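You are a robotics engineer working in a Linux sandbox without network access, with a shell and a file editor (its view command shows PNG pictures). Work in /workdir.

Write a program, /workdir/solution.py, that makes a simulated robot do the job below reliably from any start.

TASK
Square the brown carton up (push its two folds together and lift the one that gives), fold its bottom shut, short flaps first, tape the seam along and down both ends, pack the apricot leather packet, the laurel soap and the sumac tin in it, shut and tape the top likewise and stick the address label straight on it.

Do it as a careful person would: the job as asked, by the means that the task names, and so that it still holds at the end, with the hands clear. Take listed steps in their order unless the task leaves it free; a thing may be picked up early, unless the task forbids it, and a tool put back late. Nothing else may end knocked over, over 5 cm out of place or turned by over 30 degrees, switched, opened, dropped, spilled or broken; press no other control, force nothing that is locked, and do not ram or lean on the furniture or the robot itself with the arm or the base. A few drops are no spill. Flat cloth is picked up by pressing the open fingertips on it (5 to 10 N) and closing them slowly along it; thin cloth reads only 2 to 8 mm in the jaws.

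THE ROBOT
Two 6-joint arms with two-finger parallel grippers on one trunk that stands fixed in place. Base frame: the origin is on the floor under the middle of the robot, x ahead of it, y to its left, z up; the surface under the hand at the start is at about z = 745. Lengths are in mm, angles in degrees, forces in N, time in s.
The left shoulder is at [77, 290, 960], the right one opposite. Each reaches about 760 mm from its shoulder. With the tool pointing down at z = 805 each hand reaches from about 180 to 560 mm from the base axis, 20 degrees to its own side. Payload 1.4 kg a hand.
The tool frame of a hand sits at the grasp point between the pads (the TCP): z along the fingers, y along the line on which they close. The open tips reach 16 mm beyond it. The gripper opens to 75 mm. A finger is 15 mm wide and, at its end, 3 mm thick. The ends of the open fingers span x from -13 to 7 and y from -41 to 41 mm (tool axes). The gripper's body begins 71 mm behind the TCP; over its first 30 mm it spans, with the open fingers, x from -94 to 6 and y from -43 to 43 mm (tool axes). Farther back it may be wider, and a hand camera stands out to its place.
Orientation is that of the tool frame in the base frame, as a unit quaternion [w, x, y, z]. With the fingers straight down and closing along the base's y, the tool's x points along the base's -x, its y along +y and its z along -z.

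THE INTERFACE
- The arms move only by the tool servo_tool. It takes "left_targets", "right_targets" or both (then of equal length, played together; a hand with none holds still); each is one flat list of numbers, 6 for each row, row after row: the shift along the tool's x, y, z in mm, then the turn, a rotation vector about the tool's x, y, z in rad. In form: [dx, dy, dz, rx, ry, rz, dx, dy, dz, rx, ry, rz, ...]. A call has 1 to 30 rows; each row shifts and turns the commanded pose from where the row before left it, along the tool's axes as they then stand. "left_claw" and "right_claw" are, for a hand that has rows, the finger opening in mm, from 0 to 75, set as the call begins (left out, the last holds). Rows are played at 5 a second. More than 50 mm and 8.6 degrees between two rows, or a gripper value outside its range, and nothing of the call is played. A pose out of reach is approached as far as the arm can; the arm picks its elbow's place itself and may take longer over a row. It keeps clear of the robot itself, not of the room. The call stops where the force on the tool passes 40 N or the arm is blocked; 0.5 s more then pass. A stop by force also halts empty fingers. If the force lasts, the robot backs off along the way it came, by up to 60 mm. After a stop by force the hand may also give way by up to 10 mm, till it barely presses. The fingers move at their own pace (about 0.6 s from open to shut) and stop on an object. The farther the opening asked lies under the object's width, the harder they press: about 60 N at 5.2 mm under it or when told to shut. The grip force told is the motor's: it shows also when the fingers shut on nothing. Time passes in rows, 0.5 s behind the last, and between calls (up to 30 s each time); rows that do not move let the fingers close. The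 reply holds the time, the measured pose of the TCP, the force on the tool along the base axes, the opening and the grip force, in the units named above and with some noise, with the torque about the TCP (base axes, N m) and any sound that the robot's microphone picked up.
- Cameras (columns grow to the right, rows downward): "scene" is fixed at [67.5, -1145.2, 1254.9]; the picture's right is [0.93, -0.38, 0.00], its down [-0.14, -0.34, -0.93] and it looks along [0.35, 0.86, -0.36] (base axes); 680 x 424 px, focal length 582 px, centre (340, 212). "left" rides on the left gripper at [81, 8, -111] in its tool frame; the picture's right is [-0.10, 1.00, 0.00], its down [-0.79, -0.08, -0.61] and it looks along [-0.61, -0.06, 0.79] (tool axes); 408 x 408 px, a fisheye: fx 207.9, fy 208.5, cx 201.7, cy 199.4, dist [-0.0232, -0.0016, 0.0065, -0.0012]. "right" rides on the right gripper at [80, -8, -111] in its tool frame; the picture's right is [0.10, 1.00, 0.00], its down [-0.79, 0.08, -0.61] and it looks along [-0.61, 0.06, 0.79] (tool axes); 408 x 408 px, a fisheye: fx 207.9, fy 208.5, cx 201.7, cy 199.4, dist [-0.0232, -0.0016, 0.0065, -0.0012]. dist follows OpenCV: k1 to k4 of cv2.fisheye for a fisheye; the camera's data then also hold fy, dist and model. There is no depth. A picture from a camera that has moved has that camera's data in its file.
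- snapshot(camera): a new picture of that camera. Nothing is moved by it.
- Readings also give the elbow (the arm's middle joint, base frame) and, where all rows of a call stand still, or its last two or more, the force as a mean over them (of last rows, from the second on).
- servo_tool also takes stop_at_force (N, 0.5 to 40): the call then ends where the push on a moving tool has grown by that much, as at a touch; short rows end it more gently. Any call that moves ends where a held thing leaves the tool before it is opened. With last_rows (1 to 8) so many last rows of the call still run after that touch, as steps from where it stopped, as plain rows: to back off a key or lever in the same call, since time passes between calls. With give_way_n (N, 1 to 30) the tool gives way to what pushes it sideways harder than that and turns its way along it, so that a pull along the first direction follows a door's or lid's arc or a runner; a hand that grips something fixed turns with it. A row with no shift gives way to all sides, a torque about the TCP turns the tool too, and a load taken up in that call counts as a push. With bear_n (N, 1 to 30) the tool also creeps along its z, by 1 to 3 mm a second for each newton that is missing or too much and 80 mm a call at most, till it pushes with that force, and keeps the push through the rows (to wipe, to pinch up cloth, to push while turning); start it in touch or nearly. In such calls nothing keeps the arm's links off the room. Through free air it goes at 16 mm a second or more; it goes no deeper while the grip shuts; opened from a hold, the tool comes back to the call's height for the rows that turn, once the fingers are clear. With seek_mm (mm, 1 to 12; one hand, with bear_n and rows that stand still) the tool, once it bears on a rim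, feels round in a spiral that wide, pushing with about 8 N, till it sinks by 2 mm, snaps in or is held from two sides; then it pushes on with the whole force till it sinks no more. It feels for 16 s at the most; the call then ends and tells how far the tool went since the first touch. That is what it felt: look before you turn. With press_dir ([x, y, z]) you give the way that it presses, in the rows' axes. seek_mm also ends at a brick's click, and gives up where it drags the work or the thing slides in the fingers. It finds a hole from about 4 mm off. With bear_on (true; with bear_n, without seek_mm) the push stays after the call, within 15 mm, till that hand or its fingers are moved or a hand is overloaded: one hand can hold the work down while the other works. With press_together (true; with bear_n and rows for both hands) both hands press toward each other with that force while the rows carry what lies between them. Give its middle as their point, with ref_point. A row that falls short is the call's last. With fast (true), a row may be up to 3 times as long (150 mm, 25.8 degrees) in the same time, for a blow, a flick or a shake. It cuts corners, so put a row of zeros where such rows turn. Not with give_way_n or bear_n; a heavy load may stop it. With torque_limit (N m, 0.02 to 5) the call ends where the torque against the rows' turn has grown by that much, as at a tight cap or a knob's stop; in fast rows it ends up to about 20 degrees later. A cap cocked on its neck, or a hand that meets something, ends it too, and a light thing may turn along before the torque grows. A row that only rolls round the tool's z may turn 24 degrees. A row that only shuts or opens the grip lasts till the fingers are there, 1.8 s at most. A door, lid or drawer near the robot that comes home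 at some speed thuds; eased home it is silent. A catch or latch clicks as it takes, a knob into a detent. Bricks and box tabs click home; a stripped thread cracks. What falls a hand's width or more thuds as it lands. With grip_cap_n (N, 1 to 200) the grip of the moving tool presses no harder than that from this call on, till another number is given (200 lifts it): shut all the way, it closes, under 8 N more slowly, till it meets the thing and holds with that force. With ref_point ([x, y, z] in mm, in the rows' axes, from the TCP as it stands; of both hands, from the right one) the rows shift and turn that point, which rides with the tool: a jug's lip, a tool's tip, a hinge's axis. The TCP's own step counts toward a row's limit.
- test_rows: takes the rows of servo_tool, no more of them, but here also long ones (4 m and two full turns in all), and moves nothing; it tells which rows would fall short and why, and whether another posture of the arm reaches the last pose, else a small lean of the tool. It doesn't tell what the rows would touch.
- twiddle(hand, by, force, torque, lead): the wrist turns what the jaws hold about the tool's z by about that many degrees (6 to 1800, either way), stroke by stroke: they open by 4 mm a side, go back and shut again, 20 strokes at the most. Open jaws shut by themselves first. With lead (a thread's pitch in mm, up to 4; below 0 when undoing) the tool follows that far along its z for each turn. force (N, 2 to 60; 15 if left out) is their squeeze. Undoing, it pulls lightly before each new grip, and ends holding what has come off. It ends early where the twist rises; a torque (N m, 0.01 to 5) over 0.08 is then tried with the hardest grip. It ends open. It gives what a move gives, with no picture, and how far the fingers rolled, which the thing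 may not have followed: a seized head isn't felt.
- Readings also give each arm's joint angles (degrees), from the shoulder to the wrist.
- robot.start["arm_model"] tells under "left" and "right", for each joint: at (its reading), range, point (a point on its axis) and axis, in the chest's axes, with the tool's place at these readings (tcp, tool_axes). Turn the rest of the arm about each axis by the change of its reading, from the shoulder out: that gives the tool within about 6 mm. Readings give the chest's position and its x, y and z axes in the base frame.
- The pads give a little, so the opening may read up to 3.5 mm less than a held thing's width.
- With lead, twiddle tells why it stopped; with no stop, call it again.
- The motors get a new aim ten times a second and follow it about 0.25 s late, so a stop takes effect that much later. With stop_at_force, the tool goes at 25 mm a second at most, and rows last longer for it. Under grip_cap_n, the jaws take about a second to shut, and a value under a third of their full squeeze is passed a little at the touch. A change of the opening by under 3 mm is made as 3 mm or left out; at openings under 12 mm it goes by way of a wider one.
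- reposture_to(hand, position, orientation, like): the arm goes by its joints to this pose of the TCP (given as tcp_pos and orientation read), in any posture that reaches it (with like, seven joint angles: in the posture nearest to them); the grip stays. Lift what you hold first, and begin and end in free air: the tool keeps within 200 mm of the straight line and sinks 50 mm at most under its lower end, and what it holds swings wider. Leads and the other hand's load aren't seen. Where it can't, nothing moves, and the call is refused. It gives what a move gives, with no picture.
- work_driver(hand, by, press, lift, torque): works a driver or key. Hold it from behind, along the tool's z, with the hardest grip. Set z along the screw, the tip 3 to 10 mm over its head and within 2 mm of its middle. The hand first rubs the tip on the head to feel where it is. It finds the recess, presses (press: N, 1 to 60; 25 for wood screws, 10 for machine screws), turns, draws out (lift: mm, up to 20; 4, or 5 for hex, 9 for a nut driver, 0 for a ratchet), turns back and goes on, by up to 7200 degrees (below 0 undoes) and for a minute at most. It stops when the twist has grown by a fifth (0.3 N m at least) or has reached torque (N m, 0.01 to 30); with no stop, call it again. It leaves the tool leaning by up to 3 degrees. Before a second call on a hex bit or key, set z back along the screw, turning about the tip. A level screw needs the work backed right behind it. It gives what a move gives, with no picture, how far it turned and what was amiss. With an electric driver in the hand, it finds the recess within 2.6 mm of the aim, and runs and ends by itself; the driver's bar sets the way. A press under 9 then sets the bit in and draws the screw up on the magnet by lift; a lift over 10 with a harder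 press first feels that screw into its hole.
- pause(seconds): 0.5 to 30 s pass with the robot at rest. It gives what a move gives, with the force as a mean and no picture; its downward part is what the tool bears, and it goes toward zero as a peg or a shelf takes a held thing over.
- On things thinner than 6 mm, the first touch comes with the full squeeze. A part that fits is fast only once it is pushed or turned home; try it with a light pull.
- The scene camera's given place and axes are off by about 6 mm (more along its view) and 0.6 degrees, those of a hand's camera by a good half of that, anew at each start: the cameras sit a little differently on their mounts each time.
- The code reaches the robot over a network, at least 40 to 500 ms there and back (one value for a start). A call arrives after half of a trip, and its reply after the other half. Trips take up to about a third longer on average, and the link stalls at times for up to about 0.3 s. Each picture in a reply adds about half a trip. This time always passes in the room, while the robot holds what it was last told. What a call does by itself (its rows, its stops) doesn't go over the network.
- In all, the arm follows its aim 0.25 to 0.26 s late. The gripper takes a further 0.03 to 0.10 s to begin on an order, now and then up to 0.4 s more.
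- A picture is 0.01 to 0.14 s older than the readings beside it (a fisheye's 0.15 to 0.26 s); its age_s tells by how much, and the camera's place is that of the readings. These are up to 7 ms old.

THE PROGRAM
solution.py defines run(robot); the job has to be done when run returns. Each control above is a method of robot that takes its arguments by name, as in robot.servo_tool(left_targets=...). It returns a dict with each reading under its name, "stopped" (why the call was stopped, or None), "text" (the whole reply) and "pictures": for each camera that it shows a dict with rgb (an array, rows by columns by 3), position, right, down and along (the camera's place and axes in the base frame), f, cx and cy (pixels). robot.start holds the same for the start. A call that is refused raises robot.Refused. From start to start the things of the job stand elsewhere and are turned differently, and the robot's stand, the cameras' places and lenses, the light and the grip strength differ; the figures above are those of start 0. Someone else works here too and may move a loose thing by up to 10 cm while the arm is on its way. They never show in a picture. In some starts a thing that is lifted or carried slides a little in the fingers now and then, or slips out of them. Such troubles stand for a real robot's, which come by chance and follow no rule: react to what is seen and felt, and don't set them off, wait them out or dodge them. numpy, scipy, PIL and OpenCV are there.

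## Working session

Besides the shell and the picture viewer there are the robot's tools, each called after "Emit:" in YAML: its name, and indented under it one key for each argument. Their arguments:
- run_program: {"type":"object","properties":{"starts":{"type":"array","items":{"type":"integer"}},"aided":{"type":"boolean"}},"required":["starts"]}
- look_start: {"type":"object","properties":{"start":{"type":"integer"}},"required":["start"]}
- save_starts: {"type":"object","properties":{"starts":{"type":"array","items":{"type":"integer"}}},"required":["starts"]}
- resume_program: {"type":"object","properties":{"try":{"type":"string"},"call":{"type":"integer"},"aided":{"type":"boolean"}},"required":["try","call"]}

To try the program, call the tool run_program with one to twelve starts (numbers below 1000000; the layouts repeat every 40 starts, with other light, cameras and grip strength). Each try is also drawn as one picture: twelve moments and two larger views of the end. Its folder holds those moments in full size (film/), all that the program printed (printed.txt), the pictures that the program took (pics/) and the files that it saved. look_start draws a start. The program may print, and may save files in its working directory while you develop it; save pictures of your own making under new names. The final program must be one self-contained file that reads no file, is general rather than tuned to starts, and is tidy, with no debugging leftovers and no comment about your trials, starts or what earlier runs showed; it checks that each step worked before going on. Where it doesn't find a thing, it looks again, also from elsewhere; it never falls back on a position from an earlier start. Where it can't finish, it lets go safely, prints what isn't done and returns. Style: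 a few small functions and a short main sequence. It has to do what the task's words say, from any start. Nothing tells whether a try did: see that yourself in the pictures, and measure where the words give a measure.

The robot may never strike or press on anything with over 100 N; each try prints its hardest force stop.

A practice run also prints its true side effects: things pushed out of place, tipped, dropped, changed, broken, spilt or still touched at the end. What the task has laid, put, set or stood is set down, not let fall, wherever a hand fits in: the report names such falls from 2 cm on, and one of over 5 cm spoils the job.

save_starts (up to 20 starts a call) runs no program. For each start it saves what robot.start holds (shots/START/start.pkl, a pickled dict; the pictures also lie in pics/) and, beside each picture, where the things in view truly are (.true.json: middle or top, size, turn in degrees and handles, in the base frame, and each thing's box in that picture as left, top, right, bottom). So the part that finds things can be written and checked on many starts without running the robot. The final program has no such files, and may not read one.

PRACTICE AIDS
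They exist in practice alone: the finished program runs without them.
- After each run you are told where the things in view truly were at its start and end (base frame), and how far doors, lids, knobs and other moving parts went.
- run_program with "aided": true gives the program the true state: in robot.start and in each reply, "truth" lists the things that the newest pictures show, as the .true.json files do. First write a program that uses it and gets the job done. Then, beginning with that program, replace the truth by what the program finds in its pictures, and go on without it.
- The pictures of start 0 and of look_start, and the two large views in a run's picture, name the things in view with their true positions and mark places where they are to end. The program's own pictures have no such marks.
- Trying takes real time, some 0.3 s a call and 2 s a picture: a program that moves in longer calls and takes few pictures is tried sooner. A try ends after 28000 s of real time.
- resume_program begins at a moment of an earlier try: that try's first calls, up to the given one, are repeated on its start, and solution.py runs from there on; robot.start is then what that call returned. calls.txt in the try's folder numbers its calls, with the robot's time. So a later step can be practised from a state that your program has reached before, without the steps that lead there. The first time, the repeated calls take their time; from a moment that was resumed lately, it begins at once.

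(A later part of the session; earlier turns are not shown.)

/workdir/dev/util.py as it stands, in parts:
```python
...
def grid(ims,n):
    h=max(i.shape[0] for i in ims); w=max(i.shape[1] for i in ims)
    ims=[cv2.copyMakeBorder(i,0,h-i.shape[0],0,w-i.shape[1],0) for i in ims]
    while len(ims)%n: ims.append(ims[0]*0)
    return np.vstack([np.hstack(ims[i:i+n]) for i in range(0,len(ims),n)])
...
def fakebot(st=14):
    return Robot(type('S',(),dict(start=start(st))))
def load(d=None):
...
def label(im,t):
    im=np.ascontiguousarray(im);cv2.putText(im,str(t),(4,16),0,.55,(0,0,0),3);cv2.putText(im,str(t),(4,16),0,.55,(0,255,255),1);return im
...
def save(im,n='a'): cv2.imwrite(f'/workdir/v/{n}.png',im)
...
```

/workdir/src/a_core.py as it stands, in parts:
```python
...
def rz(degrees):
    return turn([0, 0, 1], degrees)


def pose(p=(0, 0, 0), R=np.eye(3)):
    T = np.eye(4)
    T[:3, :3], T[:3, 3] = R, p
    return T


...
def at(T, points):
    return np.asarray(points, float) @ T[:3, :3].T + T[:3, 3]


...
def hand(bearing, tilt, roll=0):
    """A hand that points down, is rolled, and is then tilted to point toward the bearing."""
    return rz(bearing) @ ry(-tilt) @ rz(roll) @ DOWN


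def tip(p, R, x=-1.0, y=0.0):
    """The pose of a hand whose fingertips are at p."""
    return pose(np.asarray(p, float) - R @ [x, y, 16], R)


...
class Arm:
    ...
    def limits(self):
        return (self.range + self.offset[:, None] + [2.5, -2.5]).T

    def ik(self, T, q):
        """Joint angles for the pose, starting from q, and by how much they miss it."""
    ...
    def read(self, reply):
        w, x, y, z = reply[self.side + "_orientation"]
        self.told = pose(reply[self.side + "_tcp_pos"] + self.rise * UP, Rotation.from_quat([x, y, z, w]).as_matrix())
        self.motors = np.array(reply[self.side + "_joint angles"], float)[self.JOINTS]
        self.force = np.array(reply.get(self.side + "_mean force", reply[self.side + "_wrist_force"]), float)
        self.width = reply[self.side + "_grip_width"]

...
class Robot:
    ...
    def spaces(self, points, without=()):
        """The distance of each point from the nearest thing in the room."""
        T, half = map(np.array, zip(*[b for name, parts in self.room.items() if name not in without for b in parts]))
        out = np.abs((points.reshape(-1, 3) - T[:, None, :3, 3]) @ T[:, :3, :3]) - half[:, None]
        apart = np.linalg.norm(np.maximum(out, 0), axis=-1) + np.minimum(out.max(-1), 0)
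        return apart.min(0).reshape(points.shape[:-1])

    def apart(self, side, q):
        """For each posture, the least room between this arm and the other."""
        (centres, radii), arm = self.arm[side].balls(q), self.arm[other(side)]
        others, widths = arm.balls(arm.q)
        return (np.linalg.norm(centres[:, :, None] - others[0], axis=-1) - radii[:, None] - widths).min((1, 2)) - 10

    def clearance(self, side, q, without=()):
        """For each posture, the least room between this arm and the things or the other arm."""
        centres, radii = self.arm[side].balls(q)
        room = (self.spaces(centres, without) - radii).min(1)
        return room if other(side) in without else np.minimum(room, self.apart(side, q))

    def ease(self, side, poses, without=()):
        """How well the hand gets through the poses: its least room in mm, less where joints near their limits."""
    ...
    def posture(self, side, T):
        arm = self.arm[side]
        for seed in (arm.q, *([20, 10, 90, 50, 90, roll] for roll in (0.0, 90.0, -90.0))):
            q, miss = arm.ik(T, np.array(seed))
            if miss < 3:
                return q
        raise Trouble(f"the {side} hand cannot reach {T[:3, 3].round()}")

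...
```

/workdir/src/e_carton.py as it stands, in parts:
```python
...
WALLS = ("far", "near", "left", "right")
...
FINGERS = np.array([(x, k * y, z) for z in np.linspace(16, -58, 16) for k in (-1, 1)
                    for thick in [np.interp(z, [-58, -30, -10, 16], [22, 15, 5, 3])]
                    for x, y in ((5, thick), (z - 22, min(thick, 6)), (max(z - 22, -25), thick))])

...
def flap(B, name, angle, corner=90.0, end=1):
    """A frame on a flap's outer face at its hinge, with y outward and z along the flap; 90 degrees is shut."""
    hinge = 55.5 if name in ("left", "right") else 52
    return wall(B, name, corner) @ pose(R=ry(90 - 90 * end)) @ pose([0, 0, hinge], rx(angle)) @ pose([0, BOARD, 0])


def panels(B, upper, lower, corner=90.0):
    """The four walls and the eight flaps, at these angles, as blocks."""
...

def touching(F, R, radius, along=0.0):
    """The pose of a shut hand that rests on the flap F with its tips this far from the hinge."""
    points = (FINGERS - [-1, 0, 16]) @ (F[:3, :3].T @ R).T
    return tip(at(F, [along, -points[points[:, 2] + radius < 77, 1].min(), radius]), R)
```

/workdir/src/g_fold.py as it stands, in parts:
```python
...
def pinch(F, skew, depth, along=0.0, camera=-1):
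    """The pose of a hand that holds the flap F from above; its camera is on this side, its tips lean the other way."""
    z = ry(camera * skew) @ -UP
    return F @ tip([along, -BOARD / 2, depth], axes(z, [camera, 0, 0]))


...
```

```bash
cd /workdir; head -24 runs/051_start14/printed.txt | cut -c1-170; cd dev; python3 -c "
from util import *
V,_,_=load()
S=[v for v in V if v.arm is None]
ims=[label(cv2.resize(v.rgb[80:290,200:380,::-1],None,fx=1.7,fy=1.7,interpolation=cv2.INTER_CUBIC),f'{v.n} {getattr(v,\"tag\",\"\")}') for v in [S[i] for i in (0,1,2,3,4,12,14,16,17,18)]]
save(grid(ims,5))"
```

```text
grip 3.0
      fit [115, 117, 119, 121] [ 0.9  0.2  0.3  2.9 -2.1 -0.9  4.2  1.9 -1. ] 0.41
checkpoint stand_up at call 121
121  l [ 364.    9. 1101.] e[ 0.  1. -4.] a1 P[ 0.1 -0.5  0.1] w40 r [ 343. -121. 1102.] e[ 0. -0. -2.] a0 P[-0.4 -0.3  0.5] w0
      soap[ 360 -362  766]y-90t0 B92 Bb-30 Bt-0 C[ 463 -138  876]y15t90 Fb0 Ft0 L88 Lb0 Lt0 R88 Rb-0 acket[402 391 760]y-169t0 c tin[ 460 -366  763]y-94t0 label[427 255 8
130 8 f1.7 lag0 l [407.  25. 978.] e[ 0. -2. -0.] a0 P[-2.   0.4  0.5] w3 r [316. -42. 991.] e[-0. -1. -2.] a1 P[ 2.3  1.4 -1.6] w0
     Bb-28 C[ 462 -137  877]y15t90 Lb7 Rt0
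132 17 f3.6 lag0 l [407.  25. 979.] e[ 0. -2.  0.] a0 P[-3.7  0.  -0. ] w3 r [326. -40. 989.] e[-1. -1. -3.] a1 P[ 3.7  1.3 -1.7] w0
     B87 C[ 475 -133  877]y15t90 L93 Lb16 R93
134 30 f4.5 lag-3 l [408.  26. 979.] e[ 1. -0.  0.] a0 P[-4.  -0.7 -0.7] w3 r [340. -43. 979.] e[-0. -7. -8.] a2 P[ 3.5  1.8 -1.7] w0
     B71 C[ 515 -112  877]y15t90 L109 Lb21 R109
136 45 f4.8 lag-9 l [408.  27. 979.] e[1. 1. 0.] a0 P[-3.2 -1.  -1.3] w3 r [354. -49. 962.] e[ -1. -16. -16.] a5 P[ 2.9  3.  -2.4] w0
     B50 C[554 -73 877]y15t90 L130 Lb17 R130
138 60 f3.5 lag-14 l [407.  29. 979.] e[1. 2. 0.] a0 P[-1.4 -1.  -1.1] w3 r [359. -53. 944.] e[ -7. -21. -22.] a6 P[ 2.   3.7 -1.9] w0
     B45 Bb-27 C[560 -61 878]y15t91 L135 Lb12 R135
140 75 f1.0 lag-15 l [410.  33. 979.] e[4. 7. 0.] a1 P[-0.1 -1.6 -1.2] w3 r [360. -51. 935.] e[-12. -18. -19.] a6 P[ 2.1  3.9 -1.5] w0
     C[565 -53 878]y17t91 Lb9
142 90 f-1.7 lag-7 l [413.  38. 979.] e[ 7. 11.  0.] a3 P[-0.2 -2.4 -1. ] w3 r [370. -48. 933.] e[ -7. -14.  -7.] a4 P[ 2.8  5.4 -2.4] w0
     Bb-26 C[571 -43 877]y18t90
144 105 f-2.4 lag2 l [415.  41. 979.] e[ 8. 15.  0.] a3 P[-1.  -3.2 -1.2] w3 r [373. -45. 929.] e[ -4. -10.   4.] a2 P[ 4.7  6.8 -5.1] w0
     Bt1 C[574 -37 876]y19t90 Lb8
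146 120 f-0.9 lag16 l [416.  43. 979.] e[ 9. 16. -0.] a4 P[-0.9 -3.4 -1.4] w3 r [375. -43. 929.] e[ 1. -6. 19.] a1 P[  6.2   9.1 -10.6] w0
     Bt2 C[575 -34 876]y19t90
148 130 f3.8 lag25 l [416.  46. 979.] e[ 9. 19.  0.] a4 P[ 2.3 -3.4 -2.7] w3 r [374. -40. 930.] e[ 5. -2. 29.] a3 P[  4.    9.3 -16.2] w0
```

View /workdir/v/a.png

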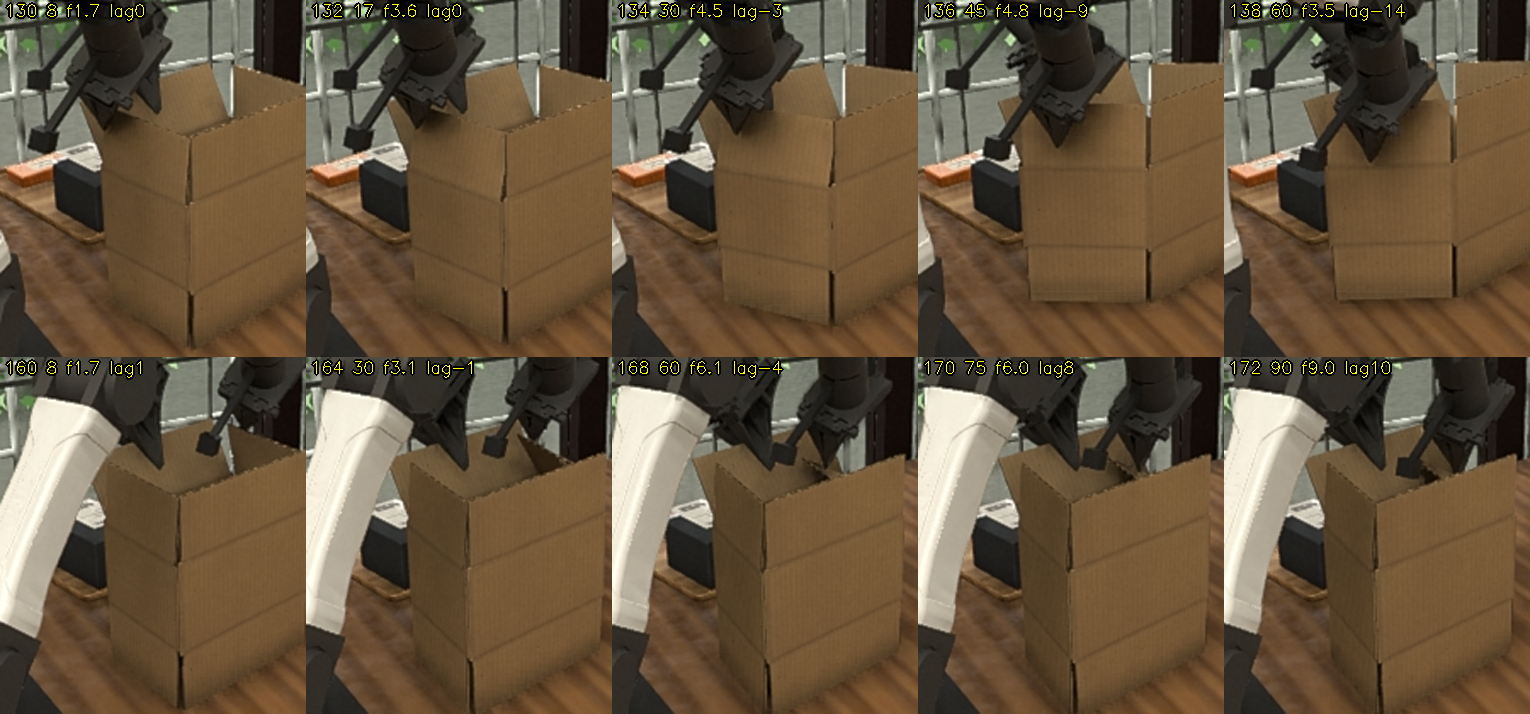

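```bash
cd /workdir
python3 - <<'EOF'
p='/workdir/src/e_carton.py'; s=open(p).read()
a=s.index('def touching')
s=s[:a]+'''def touching(F, R, radius, along=0.0, finger=0, opening=0.0):
    """The pose in which one finger (or both, when shut) rests on the flap F with its tip this far from the hinge."""
    points = (FINGERS[finger * FINGERS[:, 1] >= 0] - [-1, 0, 16]) @ (F[:3, :3].T @ R).T
    return tip(at(F, [along, -points[points[:, 2] + radius < 77, 1].min(), radius]), R, y=finger * opening / 2)
'''
s=s.replace("for x, y in ((5, thick), (z - 22, min(thick, 6)), (max(z - 22, -25), thick))])","for x, y in ((5, 0), (z - 22, 0), (5, thick), (z - 22, min(thick, 6)), (max(z - 22, -25), thick))])")
open(p,'w').write(s)
EOF
cd dev; cat > s8.py <<'EOF'
from util import *
import sys
g=fakebot(14)
W=44
g.arm['right'].width=W; g.arm['left'].width=3
AN=(-10,20,55,90,115,137)
def ev(x,B,name,upper,fg,show=False):
    worst=99;pen=0;out=[]; q=np.array([20,10,90,50,90,fg*60.]); arm=g.arm['right']
    for i,a in enumerate(AN):
        s=np.clip(a/135,0,1); up=[a if n==name else u for n,u in zip(WALLS,upper)]; P=panels(B,up,(0,0,0,0))
        p=x[0]*(1-s)+x[1]*s; R=B[:3,:3]@hand(*p[:3]); F=flap(B,name,a); T=touching(F,R,58,x[0,3],fg,W)
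        q,miss=arm.ik(T,q); lo,hi=arm.limits(); jm=min(np.minimum(q-lo,hi-q).min(),(q[2]-25)/2)
        g.room['c']=[p_ for j,p_ in enumerate(P) if j!=4+WALLS.index(name) and (j!=WALLS.index(name) or a<60)]
        cl=g.clearance('right',q,('left',))[0]; ap=g.apart('right',q)[0]
        pad=fg*R[:,1]@F[:3,1]
        g.room['c']=[P[4+WALLS.index(name)]]; inner=at(T,[(x_,-fg*W/2,z) for x_,z in ((4,16),(-6,16),(5,-20),(-40,-20),(5,-50))]); ci=g.spaces(inner).min()
        pen+=miss*3+max(0,10-jm)*2+max(0,20-cl)*.1+max(0,(.3 if a<100 else -1)-pad)*60+max(0,10-ci); worst=min(worst,cl,ap)
        out.append((round(cl),round(ap),round(jm),round(miss),round(pad,1),round(ci)))
    if show: print(out)
    return pen-min(worst,25)+np.abs(x[0]-x[1])[:3].sum()*.03+abs(x[0,3])*.05
def opt(B,x,name,upper,fg,n=500):
    x=np.array(x,float); rng=np.random.default_rng(1); best=ev(x,B,name,upper,fg)
    for i in range(n):
        y=x+rng.normal(0,1,x.shape)*[8,5,10,5]*rng.choice([.3,1,2])*(rng.random(x.shape)<.4); c=ev(y,B,name,upper,fg)
        if c<best: best,x=c,y
    print(name,fg,'cost',round(best,1),x.round().astype(int).tolist(),end=' '); ev(x,B,name,upper,fg,True)
for b in ((435,-70,14),):
  B=pose([b[0],b[1],875.5],rz(b[2]))
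  for skew,along,cam in ((35,0,1),(45,0,1),(-35,0,-1)):
    T=pinch(flap(B,'near',0),skew,38,along,cam); g.room['c']=panels(B,(0,0,-29,0),(0,0,0,0)); del g.room['c'][5]
    print(b,skew,along,cam,g.ease('left',[T],('right',)))
    try: g.arm['left'].q=g.posture('left',T); print(g.arm['left'].q)
    except Trouble: continue
    for fg in (1,-1): opt(B,[[15,40,fg*70,-25*fg],[15,25,fg*70,0]],'far',(0,0,-29,0),fg)
EOF
python3 s8.py | sed 's/np.float64//g'
```

```text
(435, -70, 14) 35 0 1 14.624411538601606
[ 52.8  22.6  81.7  43.   77.  -19.3]
far 1 cost 37.2 [[-28, 49, -16, 35], [-32, 19, -61, 23]] [(1, -5, 20, 0, (0.6), 10), (3, -3, 27, 0, (0.7), 14), (-6, -7, 31, 0, (0.7), 23), (-15, -4, 28, 0, (0.4), 23), (-15, 7, 19, 0, (-0.1), 27), (-14, 16, 12, 0, (-0.5), 32)]
far -1 cost 6.0 [[38, 36, 39, 41], [30, 28, 33, -66]] [(22, 35, 17, 0, (0.8), 14), (19, 31, 25, 0, (0.9), 32), (14, 16, 30, 0, (0.8), 26), (3, 4, 34, 0, (0.3), 20), (3, 6, 35, 0, (-0.1), 21), (3, 3, 33, 0, (-0.4), 25)]
(435, -70, 14) 45 0 1 10.379588021855426
[ 51.1  14.8  97.1  25.9  72.7 -18.1]
far 1 cost 37.9 [[-24, 51, -44, 33], [-26, 37, -20, 41]] [(-2, 31, 28, 0, (0.6), 10), (-3, 18, 33, 0, (0.8), 18), (-6, -6, 37, 0, (0.7), 22), (-13, -15, 38, 0, (0.3), 12), (-17, -5, 38, 0, (-0.1), 13), (-17, -3, 36, 0, (-0.3), 17)]
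far -1 cost -9.1 [[37, 32, 44, 20], [58, 25, 37, -1]] [(39, 50, 14, 0, (0.8), 19), (40, 51, 22, 0, (1.0), 36), (29, 27, 27, 0, (0.8), 30), (17, 22, 31, 0, (0.3), 26), (13, 27, 31, 0, (-0.2), 28), (14, 30, 30, 0, (-0.5), 33)]
(435, -70, 14) -35 0 -1 -999
```

```bash
cd /workdir; ls src dev; wc -l src/*.py
```

```text
dev:
ba0.py
ba1.py
ba2.py
ba3.py
ba4.py
ba5.py
ba6.py
base.py
cam.py
devkit.py
dry.py
e1.py
e10.py
e11.py
e12.py
e13.py
e14.py
e15.py
e16.py
e17.py
e18.py
e19.py
e2.py
e20.py
e21.py
e22.py
e23.py
e24.py
e25.py
e26.py
e27.py
e28.py
e29.py
e3.py
e4.py
e5.py
e6.py
e7.py
e8.py
e9.py
fit0.py
fit1.py
fit2.py
fr.py
gen1.py
go.sh
k.py
k1.py
kin.py
kp.py
ly.py
mk.sh
ov.py
ov2.py
rig0.py
s1.py
s2.py
s3.py
s4.py
s5.py
s6.py
s7.py
s8.py
t1.py
t10.py
t11.py
t2.py
t3.py
t4.py
t5.py
t6.py
t7.py
t8.py
t9.py
tri.py
tri2.py
util.py

src:
a_core.py
c_vision.py
d_survey.py
e_carton.py
f_square.py
g_fold.py
  574 src/a_core.py
  178 src/c_vision.py
   70 src/d_survey.py
   44 src/e_carton.py
  161 src/f_square.py
   92 src/g_fold.py
 1119 total
```

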